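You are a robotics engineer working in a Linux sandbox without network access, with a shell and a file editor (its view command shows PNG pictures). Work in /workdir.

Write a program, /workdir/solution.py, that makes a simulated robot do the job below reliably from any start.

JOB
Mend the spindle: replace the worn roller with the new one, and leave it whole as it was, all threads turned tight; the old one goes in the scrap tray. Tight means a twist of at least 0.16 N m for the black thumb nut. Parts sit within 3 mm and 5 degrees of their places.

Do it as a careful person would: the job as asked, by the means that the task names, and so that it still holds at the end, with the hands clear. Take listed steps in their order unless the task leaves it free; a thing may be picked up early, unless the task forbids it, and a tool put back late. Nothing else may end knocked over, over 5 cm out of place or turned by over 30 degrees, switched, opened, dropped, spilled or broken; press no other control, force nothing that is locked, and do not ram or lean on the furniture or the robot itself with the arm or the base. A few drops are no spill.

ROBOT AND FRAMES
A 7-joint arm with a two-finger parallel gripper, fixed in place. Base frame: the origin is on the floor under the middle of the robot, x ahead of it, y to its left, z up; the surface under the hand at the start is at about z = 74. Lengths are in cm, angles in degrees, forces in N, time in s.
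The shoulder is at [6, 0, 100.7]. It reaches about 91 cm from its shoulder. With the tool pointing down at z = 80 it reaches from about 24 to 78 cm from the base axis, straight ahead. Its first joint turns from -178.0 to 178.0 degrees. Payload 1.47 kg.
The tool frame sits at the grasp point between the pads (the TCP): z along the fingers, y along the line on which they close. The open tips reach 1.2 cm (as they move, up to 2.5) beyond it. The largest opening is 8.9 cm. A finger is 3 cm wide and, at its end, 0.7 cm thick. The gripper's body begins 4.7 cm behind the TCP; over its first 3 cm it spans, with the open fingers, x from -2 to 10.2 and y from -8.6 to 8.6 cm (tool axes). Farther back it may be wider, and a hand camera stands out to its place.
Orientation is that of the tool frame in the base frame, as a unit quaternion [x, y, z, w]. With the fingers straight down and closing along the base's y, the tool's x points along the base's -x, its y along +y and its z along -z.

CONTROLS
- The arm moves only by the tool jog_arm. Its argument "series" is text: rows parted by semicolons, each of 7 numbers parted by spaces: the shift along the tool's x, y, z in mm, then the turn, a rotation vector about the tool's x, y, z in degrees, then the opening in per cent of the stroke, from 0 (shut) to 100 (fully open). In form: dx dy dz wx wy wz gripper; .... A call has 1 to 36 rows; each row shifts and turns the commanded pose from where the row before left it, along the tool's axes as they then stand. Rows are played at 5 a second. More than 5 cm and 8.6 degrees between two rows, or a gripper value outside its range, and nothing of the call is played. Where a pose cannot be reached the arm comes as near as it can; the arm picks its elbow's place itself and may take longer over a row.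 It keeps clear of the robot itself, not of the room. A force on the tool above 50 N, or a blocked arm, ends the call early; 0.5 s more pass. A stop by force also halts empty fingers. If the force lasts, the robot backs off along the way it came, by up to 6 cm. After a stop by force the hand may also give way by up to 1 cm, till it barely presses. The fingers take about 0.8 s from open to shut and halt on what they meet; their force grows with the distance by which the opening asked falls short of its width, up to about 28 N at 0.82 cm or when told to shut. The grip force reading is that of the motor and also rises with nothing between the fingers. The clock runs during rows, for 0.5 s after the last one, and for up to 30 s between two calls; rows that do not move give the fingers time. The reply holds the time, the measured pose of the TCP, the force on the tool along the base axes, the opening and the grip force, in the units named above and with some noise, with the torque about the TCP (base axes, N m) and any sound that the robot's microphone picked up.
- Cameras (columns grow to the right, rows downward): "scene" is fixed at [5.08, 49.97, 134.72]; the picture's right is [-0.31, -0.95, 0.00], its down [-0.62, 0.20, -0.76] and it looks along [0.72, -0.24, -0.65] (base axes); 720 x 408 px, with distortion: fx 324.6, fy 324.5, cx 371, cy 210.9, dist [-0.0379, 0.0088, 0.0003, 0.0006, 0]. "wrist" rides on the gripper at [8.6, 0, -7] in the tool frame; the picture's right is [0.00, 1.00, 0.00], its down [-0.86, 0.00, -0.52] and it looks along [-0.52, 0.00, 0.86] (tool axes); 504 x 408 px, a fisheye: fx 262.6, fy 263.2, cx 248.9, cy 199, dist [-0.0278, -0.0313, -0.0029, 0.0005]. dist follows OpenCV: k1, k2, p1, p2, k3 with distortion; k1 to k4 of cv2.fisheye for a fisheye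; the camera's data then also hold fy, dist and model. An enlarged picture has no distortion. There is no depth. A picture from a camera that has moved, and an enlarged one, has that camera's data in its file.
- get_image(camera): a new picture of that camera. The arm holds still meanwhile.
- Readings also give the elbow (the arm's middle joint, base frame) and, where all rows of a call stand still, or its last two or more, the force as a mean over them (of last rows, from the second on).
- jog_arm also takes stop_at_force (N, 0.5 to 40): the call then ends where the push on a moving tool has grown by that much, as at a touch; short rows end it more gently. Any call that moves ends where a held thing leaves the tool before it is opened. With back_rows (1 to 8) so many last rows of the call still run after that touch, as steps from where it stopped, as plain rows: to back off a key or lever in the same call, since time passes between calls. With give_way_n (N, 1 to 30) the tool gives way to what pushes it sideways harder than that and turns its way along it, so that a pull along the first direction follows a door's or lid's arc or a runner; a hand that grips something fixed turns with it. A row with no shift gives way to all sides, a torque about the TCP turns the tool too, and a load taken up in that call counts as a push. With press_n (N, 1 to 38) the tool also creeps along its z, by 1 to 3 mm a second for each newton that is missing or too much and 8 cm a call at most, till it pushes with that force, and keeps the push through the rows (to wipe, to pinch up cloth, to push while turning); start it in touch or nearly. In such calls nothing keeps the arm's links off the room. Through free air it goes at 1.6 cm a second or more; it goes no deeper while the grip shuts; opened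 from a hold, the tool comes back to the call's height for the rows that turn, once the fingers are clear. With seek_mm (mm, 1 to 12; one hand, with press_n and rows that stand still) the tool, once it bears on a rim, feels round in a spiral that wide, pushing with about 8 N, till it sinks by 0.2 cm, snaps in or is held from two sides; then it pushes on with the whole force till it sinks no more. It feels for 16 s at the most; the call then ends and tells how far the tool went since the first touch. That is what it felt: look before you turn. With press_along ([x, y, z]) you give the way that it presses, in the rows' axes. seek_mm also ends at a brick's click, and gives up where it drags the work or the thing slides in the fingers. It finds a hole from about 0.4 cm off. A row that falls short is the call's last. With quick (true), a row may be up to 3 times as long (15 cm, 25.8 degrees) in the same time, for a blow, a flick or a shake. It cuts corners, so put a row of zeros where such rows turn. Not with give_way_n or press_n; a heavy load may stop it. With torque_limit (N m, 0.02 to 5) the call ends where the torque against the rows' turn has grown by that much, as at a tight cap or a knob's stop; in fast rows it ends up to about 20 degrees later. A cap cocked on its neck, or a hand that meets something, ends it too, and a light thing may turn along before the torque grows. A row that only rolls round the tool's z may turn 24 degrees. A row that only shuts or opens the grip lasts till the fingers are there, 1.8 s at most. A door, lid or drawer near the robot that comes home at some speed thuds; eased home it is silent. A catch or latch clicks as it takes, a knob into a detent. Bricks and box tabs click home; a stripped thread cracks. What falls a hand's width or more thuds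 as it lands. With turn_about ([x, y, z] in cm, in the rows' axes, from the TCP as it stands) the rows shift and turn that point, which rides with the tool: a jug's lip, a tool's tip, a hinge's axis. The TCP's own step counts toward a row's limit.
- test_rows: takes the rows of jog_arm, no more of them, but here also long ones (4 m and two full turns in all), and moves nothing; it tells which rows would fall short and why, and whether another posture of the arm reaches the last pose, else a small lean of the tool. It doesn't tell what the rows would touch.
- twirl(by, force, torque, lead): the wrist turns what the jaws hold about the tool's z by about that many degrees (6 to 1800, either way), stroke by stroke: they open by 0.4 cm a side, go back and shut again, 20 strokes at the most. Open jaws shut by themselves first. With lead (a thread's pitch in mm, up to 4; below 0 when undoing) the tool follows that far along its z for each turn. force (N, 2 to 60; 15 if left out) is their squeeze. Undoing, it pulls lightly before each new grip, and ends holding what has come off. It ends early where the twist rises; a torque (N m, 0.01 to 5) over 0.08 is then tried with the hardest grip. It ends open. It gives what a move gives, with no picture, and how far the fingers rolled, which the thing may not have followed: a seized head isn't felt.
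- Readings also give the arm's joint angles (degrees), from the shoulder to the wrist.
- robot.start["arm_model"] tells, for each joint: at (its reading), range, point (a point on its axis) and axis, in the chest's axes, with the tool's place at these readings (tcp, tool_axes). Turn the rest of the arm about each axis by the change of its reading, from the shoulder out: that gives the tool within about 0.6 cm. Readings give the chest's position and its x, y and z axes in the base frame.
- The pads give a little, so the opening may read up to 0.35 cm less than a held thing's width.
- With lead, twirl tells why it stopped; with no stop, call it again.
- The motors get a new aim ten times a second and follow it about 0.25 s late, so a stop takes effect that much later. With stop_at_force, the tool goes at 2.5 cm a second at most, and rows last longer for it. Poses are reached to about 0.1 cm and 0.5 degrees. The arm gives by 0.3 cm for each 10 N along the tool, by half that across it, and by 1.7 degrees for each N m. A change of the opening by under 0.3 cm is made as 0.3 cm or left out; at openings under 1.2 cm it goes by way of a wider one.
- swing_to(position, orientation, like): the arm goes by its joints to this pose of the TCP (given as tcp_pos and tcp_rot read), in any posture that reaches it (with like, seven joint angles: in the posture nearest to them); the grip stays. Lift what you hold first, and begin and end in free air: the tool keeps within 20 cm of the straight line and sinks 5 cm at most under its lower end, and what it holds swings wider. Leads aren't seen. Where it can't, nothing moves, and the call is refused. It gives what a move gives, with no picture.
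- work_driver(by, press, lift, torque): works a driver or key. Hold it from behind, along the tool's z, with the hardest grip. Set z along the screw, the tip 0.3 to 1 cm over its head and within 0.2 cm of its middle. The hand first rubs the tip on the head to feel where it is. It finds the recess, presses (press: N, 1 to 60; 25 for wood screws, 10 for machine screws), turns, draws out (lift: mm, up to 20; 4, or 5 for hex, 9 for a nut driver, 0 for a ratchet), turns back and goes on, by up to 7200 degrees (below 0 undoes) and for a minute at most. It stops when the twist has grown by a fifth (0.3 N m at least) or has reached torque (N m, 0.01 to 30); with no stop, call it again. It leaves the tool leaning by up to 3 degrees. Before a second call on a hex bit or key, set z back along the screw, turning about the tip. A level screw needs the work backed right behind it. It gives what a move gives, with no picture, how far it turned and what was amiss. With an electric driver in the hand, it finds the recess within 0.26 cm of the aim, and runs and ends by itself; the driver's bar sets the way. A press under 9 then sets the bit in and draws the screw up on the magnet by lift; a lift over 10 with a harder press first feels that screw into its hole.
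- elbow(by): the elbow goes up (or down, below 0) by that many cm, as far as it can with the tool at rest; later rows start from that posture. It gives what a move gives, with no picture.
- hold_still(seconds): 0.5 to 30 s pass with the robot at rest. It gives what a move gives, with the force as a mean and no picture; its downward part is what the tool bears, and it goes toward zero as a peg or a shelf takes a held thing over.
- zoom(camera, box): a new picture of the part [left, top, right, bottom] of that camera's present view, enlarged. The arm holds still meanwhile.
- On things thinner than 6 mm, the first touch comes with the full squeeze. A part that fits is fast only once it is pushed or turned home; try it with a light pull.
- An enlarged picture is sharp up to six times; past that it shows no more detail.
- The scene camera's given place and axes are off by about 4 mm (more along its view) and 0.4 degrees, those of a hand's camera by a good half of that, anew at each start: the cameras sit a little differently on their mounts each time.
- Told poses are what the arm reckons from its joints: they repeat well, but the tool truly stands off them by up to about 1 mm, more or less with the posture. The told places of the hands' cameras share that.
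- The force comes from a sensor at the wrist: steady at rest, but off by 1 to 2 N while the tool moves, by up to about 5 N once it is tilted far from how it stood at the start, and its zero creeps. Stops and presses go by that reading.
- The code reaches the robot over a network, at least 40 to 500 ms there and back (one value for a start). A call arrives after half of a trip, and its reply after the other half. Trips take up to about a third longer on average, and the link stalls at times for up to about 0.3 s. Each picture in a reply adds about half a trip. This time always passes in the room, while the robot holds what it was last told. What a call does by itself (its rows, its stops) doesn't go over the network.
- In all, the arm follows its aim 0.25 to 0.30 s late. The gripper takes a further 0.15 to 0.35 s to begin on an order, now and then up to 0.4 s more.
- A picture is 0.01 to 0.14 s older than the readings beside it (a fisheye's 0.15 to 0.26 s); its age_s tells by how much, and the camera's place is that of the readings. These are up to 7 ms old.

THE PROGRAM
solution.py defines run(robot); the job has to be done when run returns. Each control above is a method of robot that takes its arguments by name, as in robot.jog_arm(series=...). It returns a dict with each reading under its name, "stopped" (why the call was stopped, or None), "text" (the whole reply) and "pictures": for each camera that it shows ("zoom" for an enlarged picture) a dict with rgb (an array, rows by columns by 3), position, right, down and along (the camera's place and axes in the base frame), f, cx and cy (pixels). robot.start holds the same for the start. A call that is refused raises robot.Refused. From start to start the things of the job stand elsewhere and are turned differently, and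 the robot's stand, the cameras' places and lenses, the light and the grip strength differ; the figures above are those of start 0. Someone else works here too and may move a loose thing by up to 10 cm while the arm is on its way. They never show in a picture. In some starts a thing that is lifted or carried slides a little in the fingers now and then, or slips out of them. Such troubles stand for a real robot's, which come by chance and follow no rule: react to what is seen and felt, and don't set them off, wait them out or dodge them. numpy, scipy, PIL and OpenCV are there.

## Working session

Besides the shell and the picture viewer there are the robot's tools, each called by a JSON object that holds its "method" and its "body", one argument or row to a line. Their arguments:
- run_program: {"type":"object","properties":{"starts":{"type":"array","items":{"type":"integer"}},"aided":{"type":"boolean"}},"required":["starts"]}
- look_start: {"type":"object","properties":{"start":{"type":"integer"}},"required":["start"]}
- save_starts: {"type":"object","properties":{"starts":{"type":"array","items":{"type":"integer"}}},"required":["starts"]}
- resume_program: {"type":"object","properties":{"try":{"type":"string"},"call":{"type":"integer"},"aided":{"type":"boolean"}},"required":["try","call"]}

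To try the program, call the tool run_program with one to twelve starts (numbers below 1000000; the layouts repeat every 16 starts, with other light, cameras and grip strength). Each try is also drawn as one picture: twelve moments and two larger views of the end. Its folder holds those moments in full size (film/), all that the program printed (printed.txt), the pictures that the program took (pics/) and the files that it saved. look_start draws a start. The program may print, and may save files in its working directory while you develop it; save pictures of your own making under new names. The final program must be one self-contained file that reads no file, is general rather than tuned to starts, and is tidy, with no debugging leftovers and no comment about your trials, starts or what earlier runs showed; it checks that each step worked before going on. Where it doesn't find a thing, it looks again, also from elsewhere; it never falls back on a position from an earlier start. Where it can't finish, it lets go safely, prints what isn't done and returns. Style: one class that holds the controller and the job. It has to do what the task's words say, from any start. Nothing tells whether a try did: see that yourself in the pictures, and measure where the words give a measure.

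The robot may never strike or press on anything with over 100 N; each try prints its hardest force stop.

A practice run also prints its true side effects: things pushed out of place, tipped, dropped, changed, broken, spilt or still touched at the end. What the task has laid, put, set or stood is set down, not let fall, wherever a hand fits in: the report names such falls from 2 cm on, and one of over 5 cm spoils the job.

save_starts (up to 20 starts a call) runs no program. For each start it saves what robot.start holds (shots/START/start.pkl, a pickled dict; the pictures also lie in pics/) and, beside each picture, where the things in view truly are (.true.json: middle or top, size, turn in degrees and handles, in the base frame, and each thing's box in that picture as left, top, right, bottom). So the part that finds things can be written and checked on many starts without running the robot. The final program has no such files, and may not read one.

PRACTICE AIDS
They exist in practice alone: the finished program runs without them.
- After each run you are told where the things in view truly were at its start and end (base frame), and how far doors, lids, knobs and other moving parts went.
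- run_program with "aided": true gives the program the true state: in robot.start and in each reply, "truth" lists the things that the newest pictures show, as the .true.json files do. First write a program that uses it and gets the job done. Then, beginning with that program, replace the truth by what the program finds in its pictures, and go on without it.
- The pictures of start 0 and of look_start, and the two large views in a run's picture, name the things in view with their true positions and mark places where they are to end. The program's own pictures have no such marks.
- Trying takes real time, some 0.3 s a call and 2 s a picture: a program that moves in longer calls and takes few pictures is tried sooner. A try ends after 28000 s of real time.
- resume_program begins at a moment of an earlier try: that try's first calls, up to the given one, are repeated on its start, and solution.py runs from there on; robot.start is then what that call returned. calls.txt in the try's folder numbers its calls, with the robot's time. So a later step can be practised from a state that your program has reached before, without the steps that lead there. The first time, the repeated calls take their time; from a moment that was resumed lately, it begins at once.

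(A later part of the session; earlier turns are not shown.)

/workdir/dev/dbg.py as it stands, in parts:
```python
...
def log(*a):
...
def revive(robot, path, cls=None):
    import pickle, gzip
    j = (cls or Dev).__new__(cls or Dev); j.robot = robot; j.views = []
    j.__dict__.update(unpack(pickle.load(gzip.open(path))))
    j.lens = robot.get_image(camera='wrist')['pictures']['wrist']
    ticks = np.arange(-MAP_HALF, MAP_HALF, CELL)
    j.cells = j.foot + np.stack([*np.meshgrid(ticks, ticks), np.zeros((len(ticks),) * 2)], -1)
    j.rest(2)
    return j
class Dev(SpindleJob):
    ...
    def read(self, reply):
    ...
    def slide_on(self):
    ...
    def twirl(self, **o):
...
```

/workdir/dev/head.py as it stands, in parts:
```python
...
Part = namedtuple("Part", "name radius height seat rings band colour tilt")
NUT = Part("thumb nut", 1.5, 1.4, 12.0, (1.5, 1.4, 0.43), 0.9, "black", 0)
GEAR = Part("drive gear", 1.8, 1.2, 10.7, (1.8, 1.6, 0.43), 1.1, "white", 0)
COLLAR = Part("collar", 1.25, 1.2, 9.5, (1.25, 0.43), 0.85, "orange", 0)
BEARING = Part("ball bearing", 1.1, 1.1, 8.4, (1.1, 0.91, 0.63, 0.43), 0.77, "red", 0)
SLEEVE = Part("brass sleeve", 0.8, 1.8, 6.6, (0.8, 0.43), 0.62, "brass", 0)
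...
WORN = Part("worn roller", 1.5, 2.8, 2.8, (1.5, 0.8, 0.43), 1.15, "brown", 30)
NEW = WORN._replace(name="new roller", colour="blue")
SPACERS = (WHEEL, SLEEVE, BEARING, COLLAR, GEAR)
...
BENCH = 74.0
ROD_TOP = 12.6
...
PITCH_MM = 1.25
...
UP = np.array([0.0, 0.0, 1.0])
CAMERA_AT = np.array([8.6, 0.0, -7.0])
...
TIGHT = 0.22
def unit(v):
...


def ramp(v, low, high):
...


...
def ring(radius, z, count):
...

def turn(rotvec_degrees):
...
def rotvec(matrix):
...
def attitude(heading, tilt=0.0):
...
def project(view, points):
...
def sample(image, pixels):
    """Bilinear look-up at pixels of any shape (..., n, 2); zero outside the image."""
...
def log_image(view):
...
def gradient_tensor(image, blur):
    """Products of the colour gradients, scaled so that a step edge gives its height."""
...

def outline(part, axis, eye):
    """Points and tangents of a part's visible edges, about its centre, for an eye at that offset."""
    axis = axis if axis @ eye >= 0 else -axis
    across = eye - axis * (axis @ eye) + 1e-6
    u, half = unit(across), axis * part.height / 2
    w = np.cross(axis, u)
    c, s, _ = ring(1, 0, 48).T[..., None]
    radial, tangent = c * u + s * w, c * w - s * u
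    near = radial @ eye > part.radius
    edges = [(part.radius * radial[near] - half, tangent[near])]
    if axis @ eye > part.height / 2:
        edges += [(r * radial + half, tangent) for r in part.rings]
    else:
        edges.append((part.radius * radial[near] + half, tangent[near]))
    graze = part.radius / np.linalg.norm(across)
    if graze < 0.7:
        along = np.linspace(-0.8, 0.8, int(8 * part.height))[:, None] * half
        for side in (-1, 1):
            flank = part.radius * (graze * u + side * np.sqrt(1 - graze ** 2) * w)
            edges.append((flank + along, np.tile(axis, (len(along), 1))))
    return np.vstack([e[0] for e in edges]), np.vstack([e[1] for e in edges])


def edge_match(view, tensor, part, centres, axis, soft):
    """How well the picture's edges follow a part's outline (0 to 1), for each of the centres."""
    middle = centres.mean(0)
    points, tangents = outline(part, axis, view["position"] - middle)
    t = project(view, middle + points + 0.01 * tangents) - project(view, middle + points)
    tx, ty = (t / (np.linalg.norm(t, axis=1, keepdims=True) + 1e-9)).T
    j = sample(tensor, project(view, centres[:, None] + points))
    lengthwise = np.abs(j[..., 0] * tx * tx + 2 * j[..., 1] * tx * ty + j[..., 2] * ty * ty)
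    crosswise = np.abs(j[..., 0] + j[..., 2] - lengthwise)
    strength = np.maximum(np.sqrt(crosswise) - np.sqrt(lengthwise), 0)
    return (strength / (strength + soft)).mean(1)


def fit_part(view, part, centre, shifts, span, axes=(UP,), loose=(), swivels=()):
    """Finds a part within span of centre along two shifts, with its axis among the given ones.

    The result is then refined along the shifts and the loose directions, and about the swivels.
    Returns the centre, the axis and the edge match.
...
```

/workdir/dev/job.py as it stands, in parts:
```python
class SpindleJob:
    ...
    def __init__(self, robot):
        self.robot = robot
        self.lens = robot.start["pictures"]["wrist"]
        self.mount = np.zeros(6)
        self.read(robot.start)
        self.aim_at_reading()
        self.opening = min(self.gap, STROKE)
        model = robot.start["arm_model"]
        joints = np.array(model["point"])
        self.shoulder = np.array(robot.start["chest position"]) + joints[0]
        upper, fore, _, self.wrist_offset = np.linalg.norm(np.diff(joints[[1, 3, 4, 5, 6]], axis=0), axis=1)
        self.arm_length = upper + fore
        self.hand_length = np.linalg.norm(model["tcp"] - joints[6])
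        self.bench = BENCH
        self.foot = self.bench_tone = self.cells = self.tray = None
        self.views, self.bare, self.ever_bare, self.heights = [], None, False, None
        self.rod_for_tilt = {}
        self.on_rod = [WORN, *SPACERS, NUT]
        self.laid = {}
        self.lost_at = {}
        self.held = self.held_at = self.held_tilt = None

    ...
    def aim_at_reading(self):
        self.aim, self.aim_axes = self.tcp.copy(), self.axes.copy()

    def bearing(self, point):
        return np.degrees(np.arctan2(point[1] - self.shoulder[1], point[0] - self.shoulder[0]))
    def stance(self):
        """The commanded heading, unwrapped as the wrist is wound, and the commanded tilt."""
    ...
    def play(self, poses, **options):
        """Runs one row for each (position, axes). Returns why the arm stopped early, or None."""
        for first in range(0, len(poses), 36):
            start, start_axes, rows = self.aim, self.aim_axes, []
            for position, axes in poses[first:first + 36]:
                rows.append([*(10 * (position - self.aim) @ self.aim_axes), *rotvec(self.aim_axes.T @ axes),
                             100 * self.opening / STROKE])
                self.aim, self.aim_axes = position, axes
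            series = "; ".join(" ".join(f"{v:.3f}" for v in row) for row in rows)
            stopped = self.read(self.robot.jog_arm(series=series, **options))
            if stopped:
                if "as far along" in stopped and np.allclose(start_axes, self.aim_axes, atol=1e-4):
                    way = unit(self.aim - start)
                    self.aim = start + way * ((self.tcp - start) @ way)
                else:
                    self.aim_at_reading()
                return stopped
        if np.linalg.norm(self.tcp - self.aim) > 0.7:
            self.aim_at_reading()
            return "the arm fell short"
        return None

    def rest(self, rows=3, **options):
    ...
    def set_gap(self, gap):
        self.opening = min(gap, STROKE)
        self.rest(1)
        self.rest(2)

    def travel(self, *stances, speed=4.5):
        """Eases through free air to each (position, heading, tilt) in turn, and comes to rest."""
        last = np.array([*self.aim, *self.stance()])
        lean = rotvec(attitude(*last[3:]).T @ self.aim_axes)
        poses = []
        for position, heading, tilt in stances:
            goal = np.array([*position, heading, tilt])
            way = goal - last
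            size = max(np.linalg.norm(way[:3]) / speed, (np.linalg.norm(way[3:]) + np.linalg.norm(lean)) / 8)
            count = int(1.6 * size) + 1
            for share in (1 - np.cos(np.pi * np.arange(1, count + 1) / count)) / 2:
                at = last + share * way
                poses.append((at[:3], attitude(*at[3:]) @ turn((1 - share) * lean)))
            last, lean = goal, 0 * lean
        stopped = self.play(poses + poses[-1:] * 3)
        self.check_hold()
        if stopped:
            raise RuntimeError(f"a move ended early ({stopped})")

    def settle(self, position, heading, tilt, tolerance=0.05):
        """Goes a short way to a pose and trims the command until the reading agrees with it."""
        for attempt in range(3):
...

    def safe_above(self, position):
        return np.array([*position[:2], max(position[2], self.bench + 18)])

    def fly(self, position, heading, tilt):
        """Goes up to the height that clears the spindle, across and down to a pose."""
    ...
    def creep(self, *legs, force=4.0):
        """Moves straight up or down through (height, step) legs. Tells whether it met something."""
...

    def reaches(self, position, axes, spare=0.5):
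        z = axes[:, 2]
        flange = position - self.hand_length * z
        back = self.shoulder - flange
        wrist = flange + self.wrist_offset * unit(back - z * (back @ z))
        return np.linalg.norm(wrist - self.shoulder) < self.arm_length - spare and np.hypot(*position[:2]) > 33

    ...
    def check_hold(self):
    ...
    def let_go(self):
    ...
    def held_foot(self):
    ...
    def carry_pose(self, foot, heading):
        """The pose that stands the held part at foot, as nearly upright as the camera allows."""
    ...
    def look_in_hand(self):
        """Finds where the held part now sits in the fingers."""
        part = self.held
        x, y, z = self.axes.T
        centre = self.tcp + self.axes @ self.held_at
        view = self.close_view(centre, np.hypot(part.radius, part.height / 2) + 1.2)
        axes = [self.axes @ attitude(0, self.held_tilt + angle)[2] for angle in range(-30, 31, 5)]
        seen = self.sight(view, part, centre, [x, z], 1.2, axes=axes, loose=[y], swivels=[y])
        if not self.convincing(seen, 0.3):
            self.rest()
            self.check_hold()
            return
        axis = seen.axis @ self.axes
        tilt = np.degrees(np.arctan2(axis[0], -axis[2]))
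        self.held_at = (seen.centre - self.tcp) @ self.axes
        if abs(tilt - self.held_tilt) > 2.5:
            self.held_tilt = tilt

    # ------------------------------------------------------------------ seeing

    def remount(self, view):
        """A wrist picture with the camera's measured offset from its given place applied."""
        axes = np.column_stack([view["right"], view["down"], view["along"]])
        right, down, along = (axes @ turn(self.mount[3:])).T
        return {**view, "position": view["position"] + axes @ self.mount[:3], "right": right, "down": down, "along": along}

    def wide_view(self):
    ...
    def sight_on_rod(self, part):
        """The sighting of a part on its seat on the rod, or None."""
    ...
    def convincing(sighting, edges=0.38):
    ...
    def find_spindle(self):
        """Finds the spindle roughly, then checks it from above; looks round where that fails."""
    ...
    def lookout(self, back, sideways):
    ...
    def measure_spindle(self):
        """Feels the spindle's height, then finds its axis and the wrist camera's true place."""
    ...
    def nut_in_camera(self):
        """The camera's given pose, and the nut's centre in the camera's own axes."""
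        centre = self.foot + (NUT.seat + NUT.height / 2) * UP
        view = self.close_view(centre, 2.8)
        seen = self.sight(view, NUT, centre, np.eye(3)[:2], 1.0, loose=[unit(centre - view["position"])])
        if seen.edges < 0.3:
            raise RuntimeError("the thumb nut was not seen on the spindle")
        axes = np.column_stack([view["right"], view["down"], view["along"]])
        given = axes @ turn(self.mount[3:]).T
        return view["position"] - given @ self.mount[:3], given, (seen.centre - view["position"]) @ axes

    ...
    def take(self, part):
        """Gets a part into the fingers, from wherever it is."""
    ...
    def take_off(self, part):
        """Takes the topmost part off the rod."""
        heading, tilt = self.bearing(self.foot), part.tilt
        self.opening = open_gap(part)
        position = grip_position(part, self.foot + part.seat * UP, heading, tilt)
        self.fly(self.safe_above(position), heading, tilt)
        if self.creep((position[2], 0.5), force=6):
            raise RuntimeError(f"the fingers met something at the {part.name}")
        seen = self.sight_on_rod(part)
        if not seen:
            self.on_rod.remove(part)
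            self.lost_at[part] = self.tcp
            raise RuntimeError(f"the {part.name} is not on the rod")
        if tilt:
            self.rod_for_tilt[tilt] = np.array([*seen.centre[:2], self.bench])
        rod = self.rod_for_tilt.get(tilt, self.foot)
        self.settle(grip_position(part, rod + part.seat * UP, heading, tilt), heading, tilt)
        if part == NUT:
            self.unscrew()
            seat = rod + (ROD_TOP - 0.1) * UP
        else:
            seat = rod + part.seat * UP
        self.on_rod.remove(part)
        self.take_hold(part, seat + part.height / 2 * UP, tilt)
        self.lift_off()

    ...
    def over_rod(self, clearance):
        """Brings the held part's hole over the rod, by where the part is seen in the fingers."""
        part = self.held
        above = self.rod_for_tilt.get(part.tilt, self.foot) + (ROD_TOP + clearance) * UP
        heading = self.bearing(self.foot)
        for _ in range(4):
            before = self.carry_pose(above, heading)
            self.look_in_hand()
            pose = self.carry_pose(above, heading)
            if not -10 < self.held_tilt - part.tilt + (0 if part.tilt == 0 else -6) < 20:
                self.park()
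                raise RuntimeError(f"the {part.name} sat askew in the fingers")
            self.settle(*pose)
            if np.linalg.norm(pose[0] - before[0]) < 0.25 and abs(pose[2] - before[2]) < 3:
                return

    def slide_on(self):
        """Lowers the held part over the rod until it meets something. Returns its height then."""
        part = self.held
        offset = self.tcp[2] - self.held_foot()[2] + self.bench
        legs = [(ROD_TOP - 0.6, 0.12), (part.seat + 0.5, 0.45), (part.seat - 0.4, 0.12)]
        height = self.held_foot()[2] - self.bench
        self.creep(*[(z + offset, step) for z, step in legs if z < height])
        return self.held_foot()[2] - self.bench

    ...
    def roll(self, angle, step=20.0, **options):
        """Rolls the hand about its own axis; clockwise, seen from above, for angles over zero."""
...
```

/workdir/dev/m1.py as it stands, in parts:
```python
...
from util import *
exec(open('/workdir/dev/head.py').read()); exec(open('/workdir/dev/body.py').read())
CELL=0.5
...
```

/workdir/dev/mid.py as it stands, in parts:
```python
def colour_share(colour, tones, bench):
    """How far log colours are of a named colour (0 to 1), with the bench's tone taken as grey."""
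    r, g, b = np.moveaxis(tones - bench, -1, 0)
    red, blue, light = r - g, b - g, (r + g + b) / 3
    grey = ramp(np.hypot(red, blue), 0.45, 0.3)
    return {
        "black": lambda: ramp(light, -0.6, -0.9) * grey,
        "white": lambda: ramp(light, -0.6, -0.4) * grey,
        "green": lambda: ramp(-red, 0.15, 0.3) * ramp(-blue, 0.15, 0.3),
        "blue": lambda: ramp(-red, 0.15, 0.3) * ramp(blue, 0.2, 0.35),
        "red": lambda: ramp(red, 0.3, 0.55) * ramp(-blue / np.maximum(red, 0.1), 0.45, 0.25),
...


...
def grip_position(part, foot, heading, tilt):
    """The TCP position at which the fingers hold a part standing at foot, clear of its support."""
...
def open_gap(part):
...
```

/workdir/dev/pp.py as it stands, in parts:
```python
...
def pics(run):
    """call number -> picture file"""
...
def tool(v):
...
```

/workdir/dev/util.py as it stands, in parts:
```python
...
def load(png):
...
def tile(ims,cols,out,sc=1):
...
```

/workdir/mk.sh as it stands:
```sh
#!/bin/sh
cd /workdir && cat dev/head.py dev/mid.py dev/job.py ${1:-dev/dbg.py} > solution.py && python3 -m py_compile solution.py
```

```bash
cd /workdir && cat > dev/ed.py <<'E'
class F:
    def __init__(s,p): s.p=p; s.t=open(p).read()
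    def rep(s,a,b):
        assert s.t.count(a)==1,(s.t.count(a),a)
        s.t=s.t.replace(a,b); open(s.p,'w').write(s.t)
    def between(s,a,b,new):
        i=s.t.index(a); k=s.t.index(b,i+1)
        s.t=s.t[:i]+new+s.t[k:]; open(s.p,'w').write(s.t)
J=F('/workdir/dev/job.py'); H=F('/workdir/dev/head.py'); M=F('/workdir/dev/mid.py'); D=F('/workdir/dev/dbg.py')
E
python3 - <<'E'
exec(open('/workdir/dev/ed.py').read())
J.between("        upper, fore, _,","        self.bench = BENCH","""        self.arm_length = np.linalg.norm(np.diff(joints[[1, 3, 4]], axis=0), axis=1).sum()
        to_tool = model["tcp"] - joints[5]
        self.hand_length = abs(to_tool @ model["axis"][6])
        self.wrist_offset = np.linalg.norm(np.cross(to_tool, model["axis"][6]))
""")
J.rep("spare=0.5","spare=1.0")
E
cat > dev/x1.py <<'E'

import glob
def run(robot):
    j = revive(robot, '/workdir/runs/012_start4/state_191.gz')
    j.hand_length, j.wrist_offset = 24.68, 7.6
    for part in (SLEEVE, BEARING, COLLAR, GEAR):
        j.take(part)
        log('pre-grasp held', j.held_at)
        j.fly(*j.carry_pose(j.foot + (ROD_TOP + 2.5) * UP, j.bearing(j.foot)))
        j.over_rod(0.7)
        a0 = j.aim.copy()
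        off = j.tcp[2] - j.held_foot()[2] + j.bench
        log('aim', np.round(a0, 3).tolist(), 'tcp', j.tcp.tolist(), 'foot', j.foot.tolist())
        for z in (12.7, 12.55, 12.45, 12.35, 12.25, 12.1, 11.9, 11.6):
            j.play([(np.array([*a0[:2], z + off]), j.aim_axes)] * 4, stop_at_force=15)
            log(f'  z {z} actual {j.tcp[2] - off:.2f} dxy', j.tcp[:2] - a0[:2], 'F', j.force)
        b = j.aim.copy()
        for ax in (0, 1):
            out = []
            for d in (-0.18, -0.09, 0, 0.09, 0.18):
                j.play([(b + d * np.eye(3)[ax], j.aim_axes)] * 5)
                out.append(f'{d}: {j.tcp[ax] - a0[ax]:.2f} F{j.force[ax]:.1f}')
            log('  sweep', 'xy'[ax], out)
        j.play([(b, j.aim_axes)] * 3)
        j.slide_on(); j.let_go(); j.creep((j.aim[2] + 1.5, 0.5), force=10); j.on_rod.append(part)
E
cat dev/dbg.py dev/x1.py > dev/tmp.py; ./mk.sh dev/tmp.py; ls runs/012_start4/*.gz; sed -n 189,192p runs/012_start4/calls.txt
```

```text
runs/012_start4/state_112.gz
runs/012_start4/state_119.gz
runs/012_start4/state_136.gz
runs/012_start4/state_156.gz
runs/012_start4/state_175.gz
runs/012_start4/state_191.gz
runs/012_start4/state_21.gz
runs/012_start4/state_214.gz
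runs/012_start4/state_231.gz
runs/012_start4/state_249.gz
runs/012_start4/state_254.gz
runs/012_start4/state_282.gz
runs/012_start4/state_29.gz
runs/012_start4/state_4.gz
runs/012_start4/state_46.gz
runs/012_start4/state_62.gz
runs/012_start4/state_79.gz
runs/012_start4/state_96.gz
189 525.3 s jog_arm
190 525.4 s zoom
191 529.5 s jog_arm
192 529.7 s zoom
```

{"method": "resume_program", "body": {
  "try": "runs/012_start4",
  "call": 190
}}

```text
start 4: the program crashed; ended at 721 s after 114 calls; force stops 0; side effects: none; picture: runs/013_start4/film.png
truly, at the start (base frame, cm): new roller middle [74.2, 12.6, 75.4], turned -22.0 degrees; green guide wheel middle [74.2, 3.5, 80.1], turned -45.0 degrees; white drive gear middle [74.2, 3.5, 85.3], turned -45.0 degrees; black thumb nut middle [74.2, 3.5, 86.7], turned -45.0 degrees; worn roller middle [74.2, 3.5, 78.2], turned -45.0 degrees; scrap tray top [76.4, -14.1, 74.4], turned -106.0 degrees
truly, at the end (base frame, cm): new roller middle [74.2, 3.5, 78.2], turned -15.0 degrees; green guide wheel middle [74.2, 3.5, 80.1], turned -44.0 degrees; brass sleeve middle [74.3, 3.5, 81.5], turned -44.0 degrees; orange collar middle [74.3, 3.6, 84.1], turned -43.0 degrees; white drive gear middle [66.7, 10.4, 74.6], turned -13.0 degrees; black thumb nut middle [68.3, -4.5, 74.7], turned -139.0 degrees; worn roller middle [76.6, -14.0, 75.8], turned -59.0 degrees; scrap tray top [76.5, -14.1, 74.4], turned -106.0 degrees; scrap tray middle [76.5, -14.1, 75.2], turned -106.0 degrees; feed spindle leaflet middle [93.3, 15.3, 87.3], turned -43.0 degrees; ribbon middle [88.0, -17.3, 74.9], turned -45.0 degrees; ink cube middle [81.7, -23.7, 74.9], turned -45.0 degrees; sticker pack middle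 [98.3, -13.4, 74.8], turned -45.0 degrees; yellow roll middle [94.0, -23.3, 75.1], turned -45.0 degrees; hello stamp middle [87.3, -29.3, 75.0], turned -45.0 degrees
truly, parts that move: teal box inner wall turns from 90 (shut) to 0 (open) degrees: 0 at the start, 0 to 0 on the way, 0 at the end; teal box wall top turns from 90 (shut) to 0 (open) degrees: -0 at the start, -0 to -0 on the way, -0 at the end; door lever turns from 0 (shut) to 40 (open) degrees: -0 at the start, -0 to -0 on the way, -0 at the end; teal box right front ear turns from 90 (shut) to 0 (open) degrees: -0 at the start, -0 to -0 on the way, -0 at the end
Traceback (most recent call last):
  File "solution.py", line 1103, in run
    j.take(part)
    ~~~~~~^^^^^^
  File "solution.py", line 771, in take
    self.fetch(part)
    ~~~~~~~~~~^^^^^^
  File "solution.py", line 804, in fetch
    centre = self.look_again(part, 0.8)
  File "solution.py", line 777, in look_again
    raise RuntimeError(f"the {part.name} is no longer where it was")
RuntimeError: the drive gear is no longer where it was
```

```bash
cd /workdir; grep -v "room\|STOP" runs/013_start4/log.txt | cut -c1-150
```

```text
  [5] t531 sight brass sleeve c[62.68  9.73 74.78] d[-0.    0.02 -0.02] ax[0. 0. 1.] e0.83 col1.00
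  [8] t535 sight brass sleeve c[62.69  9.7  74.85] d[ 0.   -0.03  0.07] ax[0. 0. 1.] e0.88 col1.00
pre-grasp held [0.09 0.   1.8 ]
  [13] t545 sight brass sleeve c[73.96  3.69 89.82] d[-0.11  0.05 -0.09] ax[-0.  0.  1.] e0.85 col1.00
  held [-0.02 -0.05  1.9 ] 0
aim [74.198, 3.584, 89.987] tcp [74.18, 3.55, 89.98] foot [74.17439342490691, 3.6343522214911945, 73.89]
  z 12.7 actual 12.67 dxy [-0.01 -0.03] F [-0.01 -0.07 -0.22]
  z 12.55 actual 12.57 dxy [-0.02 -0.03] F [-0.08 -0.08 -0.24]
  z 12.45 actual 12.49 dxy [ 0.   -0.04] F [-0.13 -0.04 -0.22]
  z 12.35 actual 12.40 dxy [-0.01 -0.05] F [-0.35 -0.1   0.28]
  z 12.25 actual 12.36 dxy [-0.04 -0.05] F [-1.05 -0.16  1.69]
  z 12.1 actual 12.10 dxy [-0.05 -0.04] F [-1.44  0.23  0.15]
  z 11.9 actual 11.89 dxy [-0.06 -0.06] F [-0.88  0.16 -0.18]
  z 11.6 actual 11.63 dxy [-0.06 -0.05] F [-0.3   0.07 -0.11]
  sweep x ['-0.18: -0.19 F0.0', '-0.09: -0.19 F-0.1', '0: -0.06 F-0.9', '0.09: -0.04 F-4.0', '0.18: -0.03 F-7.1']
  sweep y ['-0.18: -0.07 F1.4', '-0.09: -0.08 F1.4', '0: -0.00 F-0.5', '0.09: 0.03 F-1.4', '0.18: 0.03 F-1.5']
  slide_on height 6.57 seat 6.6 F [-0.2  0.   0.4]
  [41] t595 sight ball bearing c[62.71 -2.37 74.49] d[ 0.05 -0.01  0.01] ax[0. 0. 1.] e0.70 col1.00
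  [44] t600 sight ball bearing c[62.7  -2.34 74.53] d[-0.01  0.03  0.04] ax[0. 0. 1.] e0.88 col1.00
pre-grasp held [-0.02 -0.    2.03]
  [49] t610 sight ball bearing c[74.09  3.67 89.46] d[-0.    0.1  -0.06] ax[-0.01 -0.01  1.  ] e0.82 col1.00
  held [-0.02 -0.1   2.09] 0
aim [74.199, 3.538, 89.829] tcp [74.09, 3.48, 89.82] foot [74.17439342490691, 3.6343522214911945, 73.89]
  z 12.7 actual 12.68 dxy [-0.08 -0.07] F [-0.07 -0.05 -0.11]
  z 12.55 actual 12.56 dxy [-0.06 -0.04] F [-0.11 -0.03 -0.11]
  z 12.45 actual 12.43 dxy [-0.05 -0.03] F [-0.11 -0.05 -0.17]
  z 12.35 actual 12.34 dxy [-0.05 -0.04] F [-0.12  0.07 -0.03]
  z 12.25 actual 12.22 dxy [-0.04 -0.04] F [-0.08  0.11 -0.04]
  z 12.1 actual 12.10 dxy [-0.05  0.  ] F [-0.06 -0.01 -0.03]
  z 11.9 actual 11.88 dxy [-0.05 -0.03] F [-0.11 -0.02 -0.09]
  z 11.6 actual 11.57 dxy [-0.05 -0.03] F [-0.11 -0.08 -0.06]
  sweep x ['-0.18: -0.12 F3.9', '-0.09: -0.11 F2.2', '0: -0.02 F-0.2', '0.09: -0.02 F-0.2', '0.18: 0.05 F-3.0']
  sweep y ['-0.18: -0.04 F2.3', '-0.09: -0.04 F2.5', '0: -0.04 F1.0', '0.09: 0.08 F-0.4', '0.18: 0.10 F-1.7']
  slide_on height 8.43 seat 8.4 F [-0.3  0.   0.5]
  [77] t658 sight collar c[67.73 11.62 74.51] d[ 0.02  0.02 -0.03] ax[0. 0. 1.] e0.88 col1.00
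  [80] t662 sight collar c[67.72 11.6  74.54] d[-0.02 -0.02  0.03] ax[0. 0. 1.] e0.87 col1.00
pre-grasp held [-0.12  0.    2.02]
  [85] t672 sight collar c[74.1   3.68 89.5 ] d[-0.06  0.06 -0.06] ax[-0. -0.  1.] e0.83 col0.78
  held [-0.17 -0.06  2.08] 0
aim [74.351, 3.579, 89.865] tcp [74.39, 3.6, 89.85] foot [74.17439342490691, 3.6343522214911945, 73.89]
  z 12.7 actual 12.68 dxy [0.09 0.  ] F [-0.38  0.02  0.04]
  z 12.55 actual 12.49 dxy [0.06 0.02] F [-0.33  0.   -0.01]
  z 12.45 actual 12.42 dxy [0.06 0.04] F [-0.33 -0.01  0.22]
  z 12.35 actual 12.39 dxy [0.04 0.03] F [-0.86 -0.11  1.64]
  z 12.25 actual 12.23 dxy [0.04 0.03] F [-0.55 -0.05 -0.06]
  z 12.1 actual 12.07 dxy [0.02 0.04] F [-0.79 -0.29  0.07]
  z 11.9 actual 11.84 dxy [0.02 0.03] F [-0.64 -0.11  0.11]
  z 11.6 actual 11.63 dxy [0.01 0.02] F [-0.46 -0.11 -0.04]
  sweep x ['-0.18: -0.09 F0.8', '-0.09: -0.08 F0.3', '0: 0.02 F-1.3', '0.09: 0.04 F-3.5', '0.18: 0.05 F-6.2']
  sweep y ['-0.18: -0.01 F1.1', '-0.09: 0.00 F0.4', '0: 0.00 F0.2', '0.09: 0.02 F-1.2', '0.18: 0.06 F-2.7']
  slide_on height 9.50 seat 9.5 F [-0.6 -0.1  0.6]
  [112] t716 sight drive gear c[64.24  3.74 74.57] d[0.04 0.02 0.12] ax[0. 0. 1.] e0.49 col1.00
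  [115] t721 sight drive gear c[64.12  3.13 74.73] d[-0.12 -0.61  0.16] ax[0. 0. 1.] e0.14 col0.50
```

```bash
cd /workdir && python3 - <<'E'
exec(open('/workdir/dev/ed.py').read())
H.rep('NUT = Part("thumb nut", 1.5, 1.4, 12.0,','NUT = Part("thumb nut", 1.5, 1.4, 11.95,')
i=H.t.index("def outline(")
H.t=H.t[:i]+'''def outline(part, axis, eye):
    """Points, tangents and weights of a part's edges, about its centre, for an eye at that offset."""
    axis = axis if axis @ eye >= 0 else -axis
    across = eye - axis * (axis @ eye) + 1e-6
    u, half = unit(across), axis * part.height / 2
    w = np.cross(axis, u)
    c, s, _ = ring(1, 0, 48).T[..., None]
    radial, tangent = c * u + s * w, c * w - s * u
    near = ramp(radial @ eye - part.radius, 0, 0.4)
    face = np.full(48, ramp(axis @ eye - part.height / 2, 0, 2))
    edges = [(part.radius * radial - half, tangent, near), (part.radius * radial + half, tangent, np.maximum(near, face))]
    edges += [(r * radial + half, tangent, face) for r in part.rings[1:]]
    graze = min(part.radius / np.linalg.norm(across), 1)
    along = np.linspace(-0.8, 0.8, int(8 * part.height))[:, None] * half
    for side in (-1, 1):
        flank = part.radius * (graze * u + side * np.sqrt(1 - graze ** 2) * w)
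        edges.append((flank + along, np.tile(axis, (len(along), 1)), np.full(len(along), ramp(graze, 0.8, 0.5))))
    points, tangents, weights = (np.concatenate(column) for column in zip(*edges))
    return points[weights > 0], tangents[weights > 0], weights[weights > 0]


def edge_match(view, tensor, part, centres, axis, soft, jaws):
    """How well the picture's edges follow a part's outline at each of the centres.

    Returns the sum of the evidence for and against, and the mean match from 0 to 1. Edges that
    are pressed into the pads, which close along jaws, are left out.
    """
    middle = centres.mean(0)
    points, tangents, weights = outline(part, axis, view["position"] - middle)
    weights = weights * ramp(part.radius - np.abs(points @ jaws), 0.1, 0.2)
    t = project(view, middle + points + 0.01 * tangents) - project(view, middle + points)
    tx, ty = (t / (np.linalg.norm(t, axis=1, keepdims=True) + 1e-9)).T
    j = sample(tensor, project(view, centres[:, None] + points))
    lengthwise = np.abs(j[..., 0] * tx * tx + 2 * j[..., 1] * tx * ty + j[..., 2] * ty * ty)
    crosswise = np.abs(j[..., 0] + j[..., 2] - lengthwise)
    strength = np.maximum(np.sqrt(crosswise) - np.sqrt(lengthwise), 0)
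    match = strength / (strength + soft)
    return (match - 0.2) @ weights / 100, match @ weights / weights.sum()


def fit_part(view, part, centre, shifts, span, axes=(UP,), loose=(), swivels=(), jaws=(0, 0, 0)):
    """Finds a part within span of centre along two shifts, with its axis among the given ones.

    The result is then refined along the shifts and the loose directions, and about the swivels.
    Returns the centre, the axis and the edge match.
    """
    image = log_image(view)
    pixels_per_cm = view["f"] / ((centre - view["position"]) @ view["along"])
    step = max(0.06, span / 22)
    coarse = gradient_tensor(image, max(1.0, 0.75 * step * pixels_per_cm))
    ticks = np.arange(-span, span + step / 2, step)
    centres = centre + np.array(list(itertools.product(ticks, ticks))) @ np.array(shifts)
    scores = np.array([edge_match(view, coarse, part, centres, axis, 0.08, jaws)[0] for axis in axes])
    tensors = [(blur, gradient_tensor(image, max(1.0, blur * pixels_per_cm))) for blur in (0.04, 0.016)]
    directions = np.array([*shifts, *loose])
    count = len(directions)

    def refine(first_centre, first_axis):
        def pose(x):
            swivel = 20 * x[count:] @ np.array(swivels).reshape(-1, 3)
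            return first_centre + x[:count] @ directions, turn(swivel) @ first_axis

        def match(x, tensor, soft):
            at, axis = pose(x)
            return np.ravel(edge_match(view, tensor, part, at[None], axis, soft, jaws))

        x = np.zeros(count + len(swivels))
        for blur, tensor in tensors:
            simplex = x + np.vstack([0 * x, 1.5 * blur * np.eye(len(x))])
            x = optimize.minimize(lambda v: -match(v, tensor, 0.15)[0], x, method="Nelder-Mead",
                                  options={"initial_simplex": simplex, "xatol": 2e-3, "fatol": 1e-4}).x
        return match(x, tensor, 0.15)[0], *pose(x), match(x, tensor, 0.05)[1]

    fits = [refine(centres[scores[i].argmax()], axes[i]) for i in np.argsort(-scores.max(1))[:3]]
    return max(fits, key=lambda fit: fit[0])[1:]
'''
open(H.p,'w').write(H.t)
J.rep("axes=axes, loose=[y], swivels=[y])","axes=axes, loose=[y], swivels=[y], jaws=y)")
E
cat > dev/t1.py <<'E'
exec(open('/workdir/dev/pp.py').read())
import re,time
np.set_printoptions(precision=2,suppress=True)
P={p.name:p for p in (NUT,*SPACERS,WORN,NEW)}
for run in sys.argv[1:]:
    p=pics(run); L=open(f'/workdir/runs/{run}/log.txt').read().split('\n')
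    last=None; n=0
    for i,l in enumerate(L):
        m=re.match(r'\s+\[(\d+)\] t\d+ sight (.*?) c\[(.*?)\]',l)
        if not m: continue
        k=int(m[1])-1; part=P[m[2]]; c=np.array(m[3].split(),float)
        if L[i+1].startswith('  held'):
            if last is None: continue
            v0=load(p[last[0]]); t0,a0=tool(v0)
            c0,_,e0=fit_part(v0,part,last[1],np.eye(3)[:2],0.8,loose=[unit(last[1]-v0['position'])])
            h0=(c0-t0)@a0; tilt=np.degrees(np.arcsin(a0[2,0]))
            v=load(p[k]); t,a=tool(v); x,y,z=a.T; T=time.time()
            axes=[a@attitude(0,tilt+g)[2] for g in range(-30,31,5)]
            c1,ax,e=fit_part(v,part,t+a@h0,[x,z],1.2,axes=axes,loose=[y],swivels=[y],jaws=y)
            ax=ax@a
            print(run,k,part.name[:10].ljust(10),'d',(c1-t)@a-h0,'dtilt %.1f e %.2f %.2f  %.1fs'%(np.degrees(np.arctan2(ax[0],-ax[2]))-tilt,e0,e,time.time()-T))
            last=None
        else: last=(k,c)
E
python3 dev/t1.py 012_start4 012_start7 012_start0
```

```text
012_start4 165 new roller d [-0.   -0.03  0.  ] dtilt 0.2 e 0.88 0.86  1.9s
012_start4 184 guide whee d [0.01 0.04 0.02] dtilt 0.0 e 0.85 0.78  1.2s
012_start4 200 brass slee d [ 0.   -0.07  0.01] dtilt 0.0 e 0.88 0.89  1.4s
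012_start4 223 ball beari d [-0.01  0.11  0.04] dtilt 0.2 e 0.88 0.86  2.1s
012_start4 240 collar     d [-0.04 -0.11  0.05] dtilt 0.2 e 0.87 0.82  1.3s
012_start4 272 drive gear d [ 0.01 -0.03  0.02] dtilt -0.1 e 0.62 0.49  1.6s
012_start4 291 thumb nut  d [-0.1  -0.01  0.09] dtilt 1.4 e 0.59 0.59  1.6s
012_start7 154 new roller d [-0.02 -0.1   0.01] dtilt 0.1 e 0.86 0.80  1.5s
012_start7 214 new roller d [-0.01 -0.03  0.01] dtilt 0.2 e 0.89 0.82  1.5s
012_start7 266 new roller d [ 0.01 -0.04  0.01] dtilt -0.1 e 0.90 0.81  1.4s
012_start7 324 new roller d [ 0.01 -0.04 -0.  ] dtilt 0.2 e 0.89 0.80  1.3s
012_start7 392 new roller d [-0.02 -0.05  0.03] dtilt 0.4 e 0.89 0.80  1.3s
012_start7 446 new roller d [ 0.01 -0.08  0.  ] dtilt 0.0 e 0.89 0.81  1.4s
012_start7 465 guide whee d [ 0.01 -0.17  0.  ] dtilt -0.2 e 0.88 0.90  1.1s
012_start7 489 brass slee d [-0.08 -0.03  0.04] dtilt -0.3 e 0.91 0.87  1.3s
012_start7 511 ball beari d [-0.01 -0.1   0.03] dtilt -0.0 e 0.93 0.83  1.9s
012_start7 529 collar     d [ 0.03  0.01 -0.1 ] dtilt -0.2 e 0.87 0.88  1.7s
012_start7 557 drive gear d [ 0.08 -0.12 -0.06] dtilt -1.5 e 0.43 0.40  1.4s
012_start7 579 thumb nut  d [-0.1  -0.09  0.11] dtilt 0.9 e 0.69 0.61  1.4s
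012_start0 158 new roller d [-0.02 -0.09  0.02] dtilt 0.5 e 0.86 0.89  1.2s
012_start0 223 new roller d [ 0.04  0.03 -0.02] dtilt 0.4 e 0.88 0.89  1.2s
012_start0 281 new roller d [-0.23  0.08  0.09] dtilt 4.9 e 0.88 0.84  1.2s
012_start0 341 new roller d [ 0.1   0.04 -0.11] dtilt 0.4 e 0.88 0.89  1.3s
012_start0 388 new roller d [-0.01 -0.05  0.02] dtilt 0.2 e 0.89 0.87  1.3s
```

```bash
cd /workdir && python3 - <<'E'
exec(open('/workdir/dev/pp.py').read())
ims=[]
for run,k,part,c in (('012_start4',286,NUT,[68.12,-4.4,74.58]),('012_start4',291,NUT,[74.33,3.73,89.79]),('012_start7',579,NUT,[54.95,40.12,89.84]),('012_start4',266,GEAR,[66.59,10.45,74.55]),('012_start4',272,GEAR,[73.95,3.66,89.43]),('012_start7',50,GEAR,[54.97,40.07,85.32])):
    v=load(pics(run)[k]); c=np.array(c)
    c,ax,e=fit_part(v,part,c,np.eye(3)[:2],0.8,loose=[unit(c-v['position'])])
    im=np.clip((v['rgb']/255.)**(0.5 if part==NUT else 1.3)*300,0,255).astype(np.uint8)
    u=project(v,c); im=cv2.resize(im,None,fx=2,fy=2,interpolation=cv2.INTER_CUBIC)
    for q in project(v,c+outline(part,ax,v['position']-c)[0]): cv2.circle(im,(int(2*q[0]+1),int(2*q[1]+1)),1,(255,0,0),-1)
    x,y=np.clip((2*u).astype(int),300,im.shape[0]-300); ims.append(im[y-300:y+300,x-300:x+300]); print(c,e)
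tile(ims,3,'/workdir/pics/a.png')
E
```

```text
[68.43961738 -4.31406874 74.99647458] 0.5927030141188898
[74.59430635  3.8482344  90.16896507] 0.6126967575797283
[54.84628909 40.35746498 89.68576604] 0.6029627568002394
[66.33427108 10.59634051 74.93854293] 0.6179784432045438
[74.3932934   3.77270241 89.96971907] 0.4668569172863707
[54.89825962 40.32346155 85.19767022] 0.36501564199271386
```

View /workdir/pics/a.png

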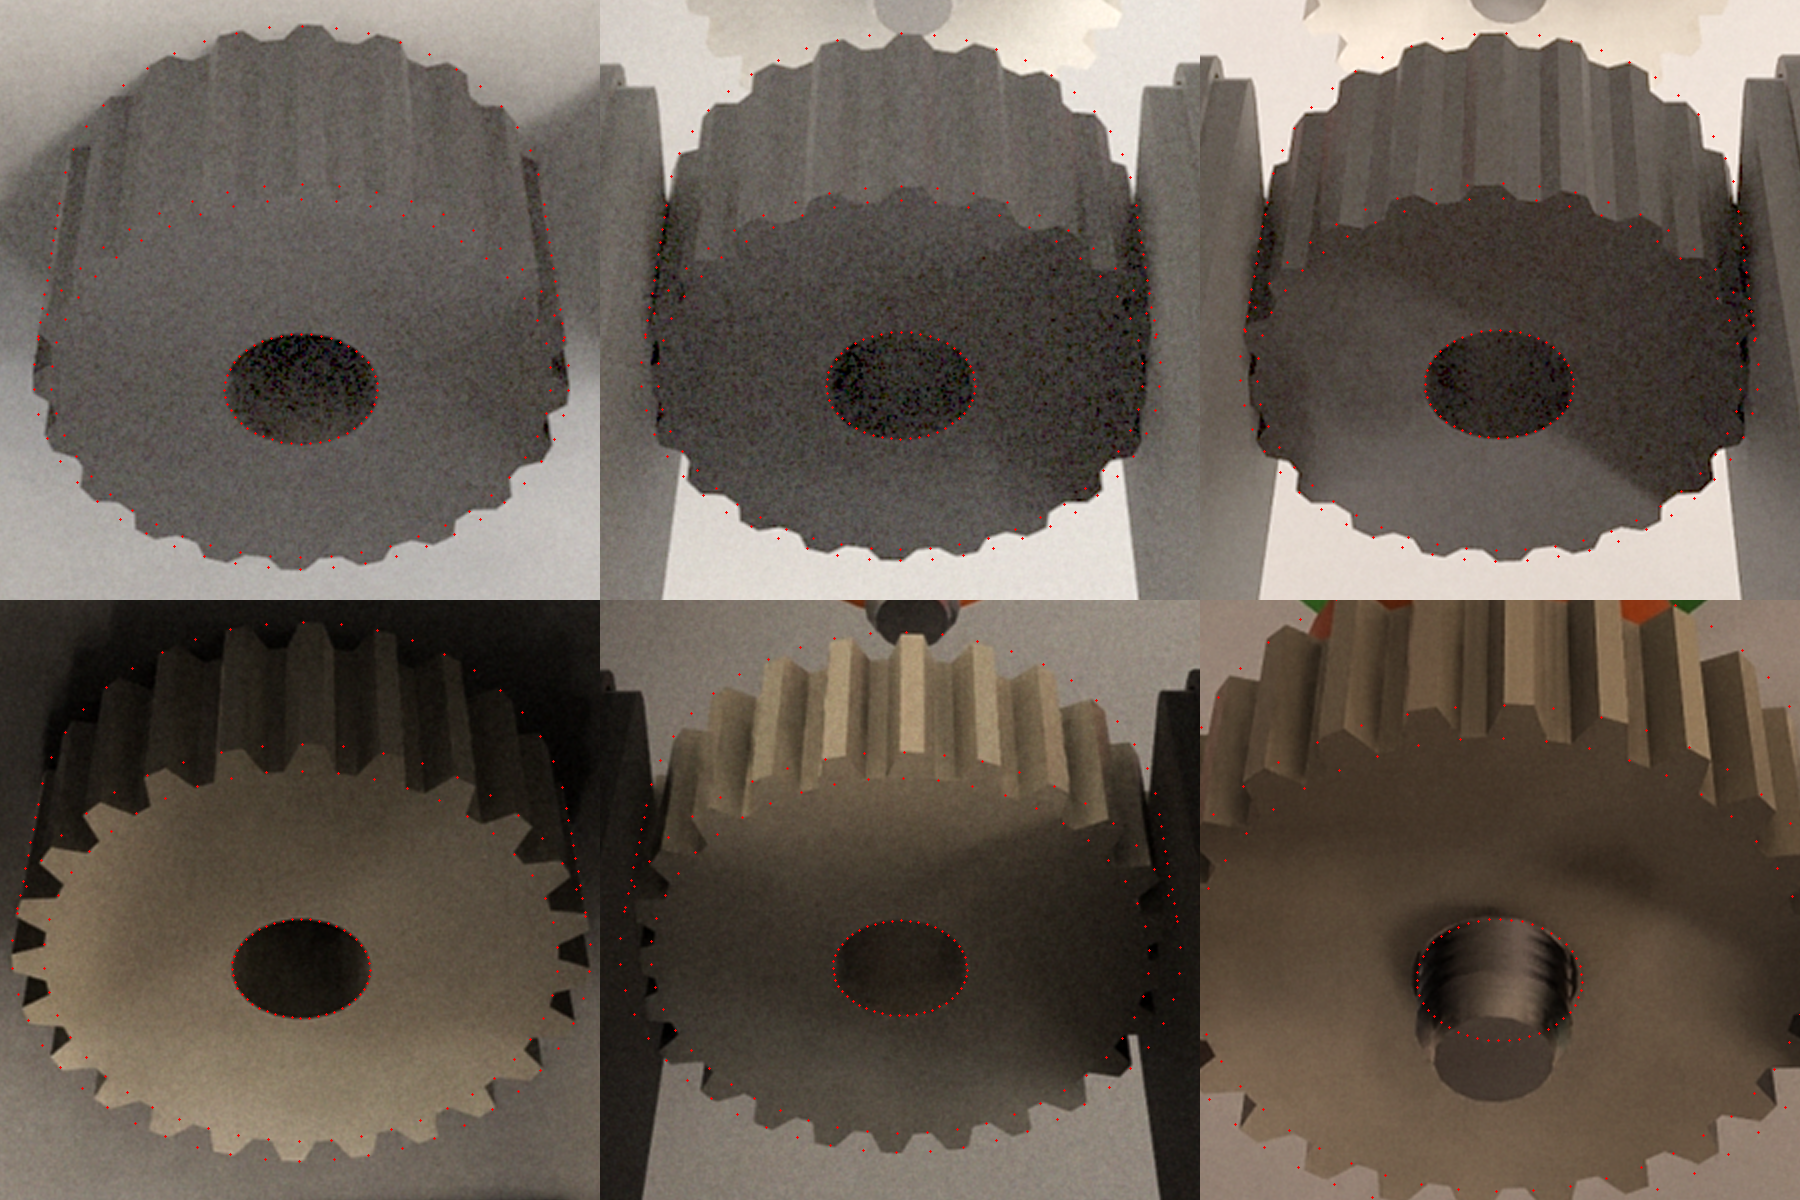

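```bash
cd /workdir && python3 - <<'E'
exec(open('/workdir/dev/ed.py').read())
M.rep('ramp(light, -0.6, -0.4) * grey','ramp(light, -1.0, -0.7) * grey')
J.rep("""        self.aim, self.aim_axes = self.tcp.copy(), self.axes.copy()
""","""        self.aim, self.aim_axes = self.tcp.copy(), self.axes.copy()
        self.at_ease = False
""")
J.rep("""        for first in range(0, len(poses), 36):
""","""        self.at_ease = False
        for first in range(0, len(poses), 36):
""")
J.rep('''        """Eases through free air to each (position, heading, tilt) in turn, and comes to rest."""
''','''        """Eases through free air to each (position, heading, tilt) in turn, and comes to rest.

        Rows are relative, so half of what the last such move missed by is made good in this one.
        """
        if self.at_ease:
            self.aim = (self.aim + self.tcp) / 2
            self.aim_axes = self.aim_axes @ turn(rotvec(self.aim_axes.T @ self.axes) / 2)
''')
J.between('''            raise RuntimeError(f"a move ended early''',"    def safe_above",'''            raise RuntimeError(f"a move ended early ({stopped})")
        self.at_ease = True

''')
J.rep("self.settle(grip_position(part, rod + part.seat * UP, heading, tilt), heading, tilt)","self.travel((grip_position(part, rod + part.seat * UP, heading, tilt), heading, tilt))")
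J.rep("self.settle(*pose)","self.travel(pose, speed=1.5)")
J.between("        if not self.convincing(seen, 0.3):","    # ------------------------------------------------------------------ seeing",'''        self.rest(1)
        self.check_hold()
        if seen.edges < 0.3:
            return
        moved = (seen.centre - self.tcp) @ self.axes - self.held_at
        ray = unit(CAMERA_AT - self.held_at)
        if abs(np.cross(moved, ray)[1]) < 0.07 and abs(moved @ ray) < 0.25:
            moved -= ray * (moved @ ray)  # unmoved in the picture: the depth known so far is the better one
        self.held_at = self.held_at + moved
        axis = seen.axis @ self.axes
        tilt = np.degrees(np.arctan2(axis[0], -axis[2]))
        if abs(tilt - self.held_tilt) > (1.2 if part.height > 1.5 else 3):
            self.held_tilt = tilt

''')
J.rep("""        self.rest(1)
        self.check_hold()
        if seen.edges < 0.3:
            return
""","""        if seen.edges < 0.3:
            self.rest(1)
            return self.check_hold()
""")
J.rep("for z, step in legs if z < height])","for z, step in legs if z < height], force=7)")
E
cat > dev/x2.py <<'E'

def run(robot):
    j = revive(robot, '/workdir/runs/012_start4/state_282.gz')
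    j.hand_length, j.wrist_offset = 24.68, 7.6
    j.take(NUT)
    j.fly(*j.carry_pose(j.foot + (ROD_TOP + 2.5) * UP, j.bearing(j.foot)))
    j.over_rod(0.7)
    a0 = j.aim.copy(); h = j.bearing(j.foot)
    for dx in (0.45, 0.3, 0.2, 0.1, 0):
        j.travel((a0 + [0, dx, 0], h - 100, 0))
        z = j.slide_on()
        log('offset', dx, 'tcp', j.tcp - a0)
        poses = [(j.aim, j.aim_axes @ turn([0, 0, 15 * i])) for i in range(1, 2)]
        j.travel((j.aim + 0.7 * UP, h - 100, 0))
    for dx in (0.3, 0.15):
        j.travel((a0 + [0, dx, 0], h + 110, 0))
        z = j.slide_on()
        st = j.roll(220, press_n=3, torque_limit=0.15)
        log('rolled', dx, st, j.tcp - a0, 'F', j.force, 'tw', j.twist, j.stance())
        z0 = j.tcp[2]
        met = j.creep((z0 + 0.6, 0.1), force=5)
        log('pull met', met, j.tcp[2] - z0, j.force)
        if met: break
        j.travel((a0 + [0, dx, 0], *j.stance()))
    j.held = None
    for _ in range(3):
        if 'torque' in j.twirl(by=720, lead=PITCH_MM, torque=TIGHT): break
    log(j.reply['text'][:400])
    j.set_gap(open_gap(NUT)); j.sight_on_rod(NUT)
    j.set_gap(0); j.rest(4); log('twist0', j.twist, j.force, j.stance())
    h0 = np.degrees(np.arctan2(j.axes[1, 0], j.axes[0, 0]))
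    for i in range(30):
        a = 0.5 if i < 6 else 2 if i < 16 else 5
        j.play([(j.aim, j.aim_axes @ turn([0, 0, a]))] * 3)
        log(i, round(h0 - np.degrees(np.arctan2(j.axes[1, 0], j.axes[0, 0])), 1), j.twist, j.reply['text'][-120:] if 'crack' in j.reply['text'] else '')
    j.set_gap(open_gap(NUT))
E
cat dev/dbg.py dev/x2.py > dev/tmp.py; sed -i 's/j.views = \[\]/j.views = []; j.at_ease = False/' dev/dbg.py dev/tmp.py; ./mk.sh dev/tmp.py
```

```text
(no output)
```

{"method": "resume_program", "body": {
  "try": "runs/012_start4",
  "call": 281
}}

```text
start 4: the program crashed; ended at 755 s after 19 calls; force stops 1, the hardest at 71 N; side effects: feed nut is still touched; picture: runs/014_start4/film.png
truly, at the start (base frame, cm): new roller middle [74.2, 12.6, 75.4], turned -22.0 degrees; green guide wheel middle [74.2, 3.5, 80.1], turned -45.0 degrees; white drive gear middle [74.2, 3.5, 85.3], turned -45.0 degrees; black thumb nut middle [74.2, 3.5, 86.7], turned -45.0 degrees; worn roller middle [74.2, 3.5, 78.2], turned -45.0 degrees; scrap tray top [76.4, -14.1, 74.4], turned -106.0 degrees
truly, at the end (base frame, cm): new roller middle [74.2, 3.5, 78.2], turned -15.0 degrees; green guide wheel middle [74.2, 3.5, 80.1], turned -44.0 degrees; brass sleeve middle [68.8, 9.3, 74.8], turned -93.0 degrees; ball bearing middle [62.8, -2.4, 74.5], turned -50.0 degrees; orange collar middle [67.8, 11.5, 74.6], turned -66.0 degrees; white drive gear middle [61.2, 9.6, 74.6], turned -14.0 degrees; black thumb nut middle [74.2, 3.5, 87.2], turned 125.0 degrees; worn roller middle [76.6, -14.0, 75.8], turned -59.0 degrees; scrap tray top [76.5, -14.1, 74.4], turned -106.0 degrees; feed spindle leaflet middle [93.3, 15.3,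 87.3], turned -43.0 degrees; scrap tray middle [76.5, -14.1, 75.2], turned -106.0 degrees; ribbon middle [88.0, -17.3, 74.9], turned -45.0 degrees; ink cube middle [81.7, -23.7, 74.9], turned -45.0 degrees; sticker pack middle [98.3, -13.4, 74.8], turned -45.0 degrees; yellow roll middle [94.0, -23.3, 75.1], turned -45.0 degrees; hello stamp middle [87.3, -29.3, 75.0], turned -45.0 degrees
Traceback (most recent call last):
  File "solution.py", line 1119, in run
    j.travel((j.aim + 0.7 * UP, h - 100, 0))
    ~~~~~~~~^^^^^^^^^^^^^^^^^^^^^^^^^^^^^^^^
  File "solution.py", line 383, in travel
    raise RuntimeError(f"a move ended early ({stopped})")
RuntimeError: a move ended early (the arm fell short)
```

```bash
cd /workdir; cut -c1-170 runs/014_start4/log.txt; ls runs/014_start4
```

```text
  room 1.8 at [68.2  -4.39 76.59] roll 0 tilt 0
  [5] t720 sight thumb nut c[68.18 -4.39 74.58] d[-0.02 -0.   -0.03] ax[0. 0. 1.] e0.61 col1.00
  [8] t724 sight thumb nut c[68.14 -4.42 74.6 ] d[-0.04 -0.02  0.02] ax[0. 0. 1.] e0.59 col1.00
  [13] t734 sight thumb nut c[74.13  3.71 89.65] d[-0.04  0.06 -0.07] ax[ 0.01 -0.01  1.  ] e0.60 col1.00
  held [-0.06 -0.06  2.06] 0
  [16] t748 STOP stopped in row 19: the force on the tool changed by as much  [74.28  4.03 89.12] F [-0.6, 0.0, 1.0] gap 2.96 
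  slide_on height 12.47 seat 11.95 F [-0.6  0.   1. ]
offset 0.45 tcp [ 0.04  0.46 -0.83]
  [19] t754 STOP stopped in row 12: the force on the tool changed by as much  [74.26  3.71 89.09] F [-2.8, -1.9, 0.6] gap 2.92 
  slide_on height 12.44 seat 11.95 F [-2.8 -1.9  0.6]
offset 0.3 tcp [ 0.02  0.14 -0.86]
calls.txt
film
film.png
log.txt
pics
printed.txt
solution.py
```

```bash
cd /workdir && cat > dev/x3.py <<'E'

def run(robot):
    j = Dev(robot); j.find_spindle(); j.measure_spindle()
    h = j.bearing(j.foot) + 60
    j.opening = open_gap(NUT)
    p = grip_position(NUT, j.foot + NUT.seat * UP, h, 0)
    j.travel((p + 3 * UP, h, 0), (p, h, 0))
    j.twirl(by=-120, lead=-PITCH_MM)
    j.twirl(by=720, lead=PITCH_MM, torque=TIGHT)
    log(j.reply['text'][-500:])
    j.set_gap(open_gap(NUT)); j.sight_on_rod(NUT)
    j.travel((j.aim, h, 0))
    j.set_gap(0); j.rest(4); log('twist0', j.twist, j.force, j.stance())
    h0 = np.degrees(np.arctan2(j.axes[1, 0], j.axes[0, 0]))
    for i in range(26):
        a = 0.5 if i < 6 else 2 if i < 16 else 8
        j.play([(j.aim, j.aim_axes @ turn([0, 0, a]))] * 3)
        log(i, round(h0 - np.degrees(np.arctan2(j.axes[1, 0], j.axes[0, 0])), 1), j.twist, j.gap, j.reply['text'][-120:] if 'crack' in j.reply['text'] else '')
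    j.set_gap(open_gap(NUT))
    j.fly(j.lookout(15, 0), j.bearing(j.foot), 15)
E
cat dev/dbg.py dev/x3.py > dev/tmp.py; ./mk.sh dev/tmp.py
```

```text
(no output)
```

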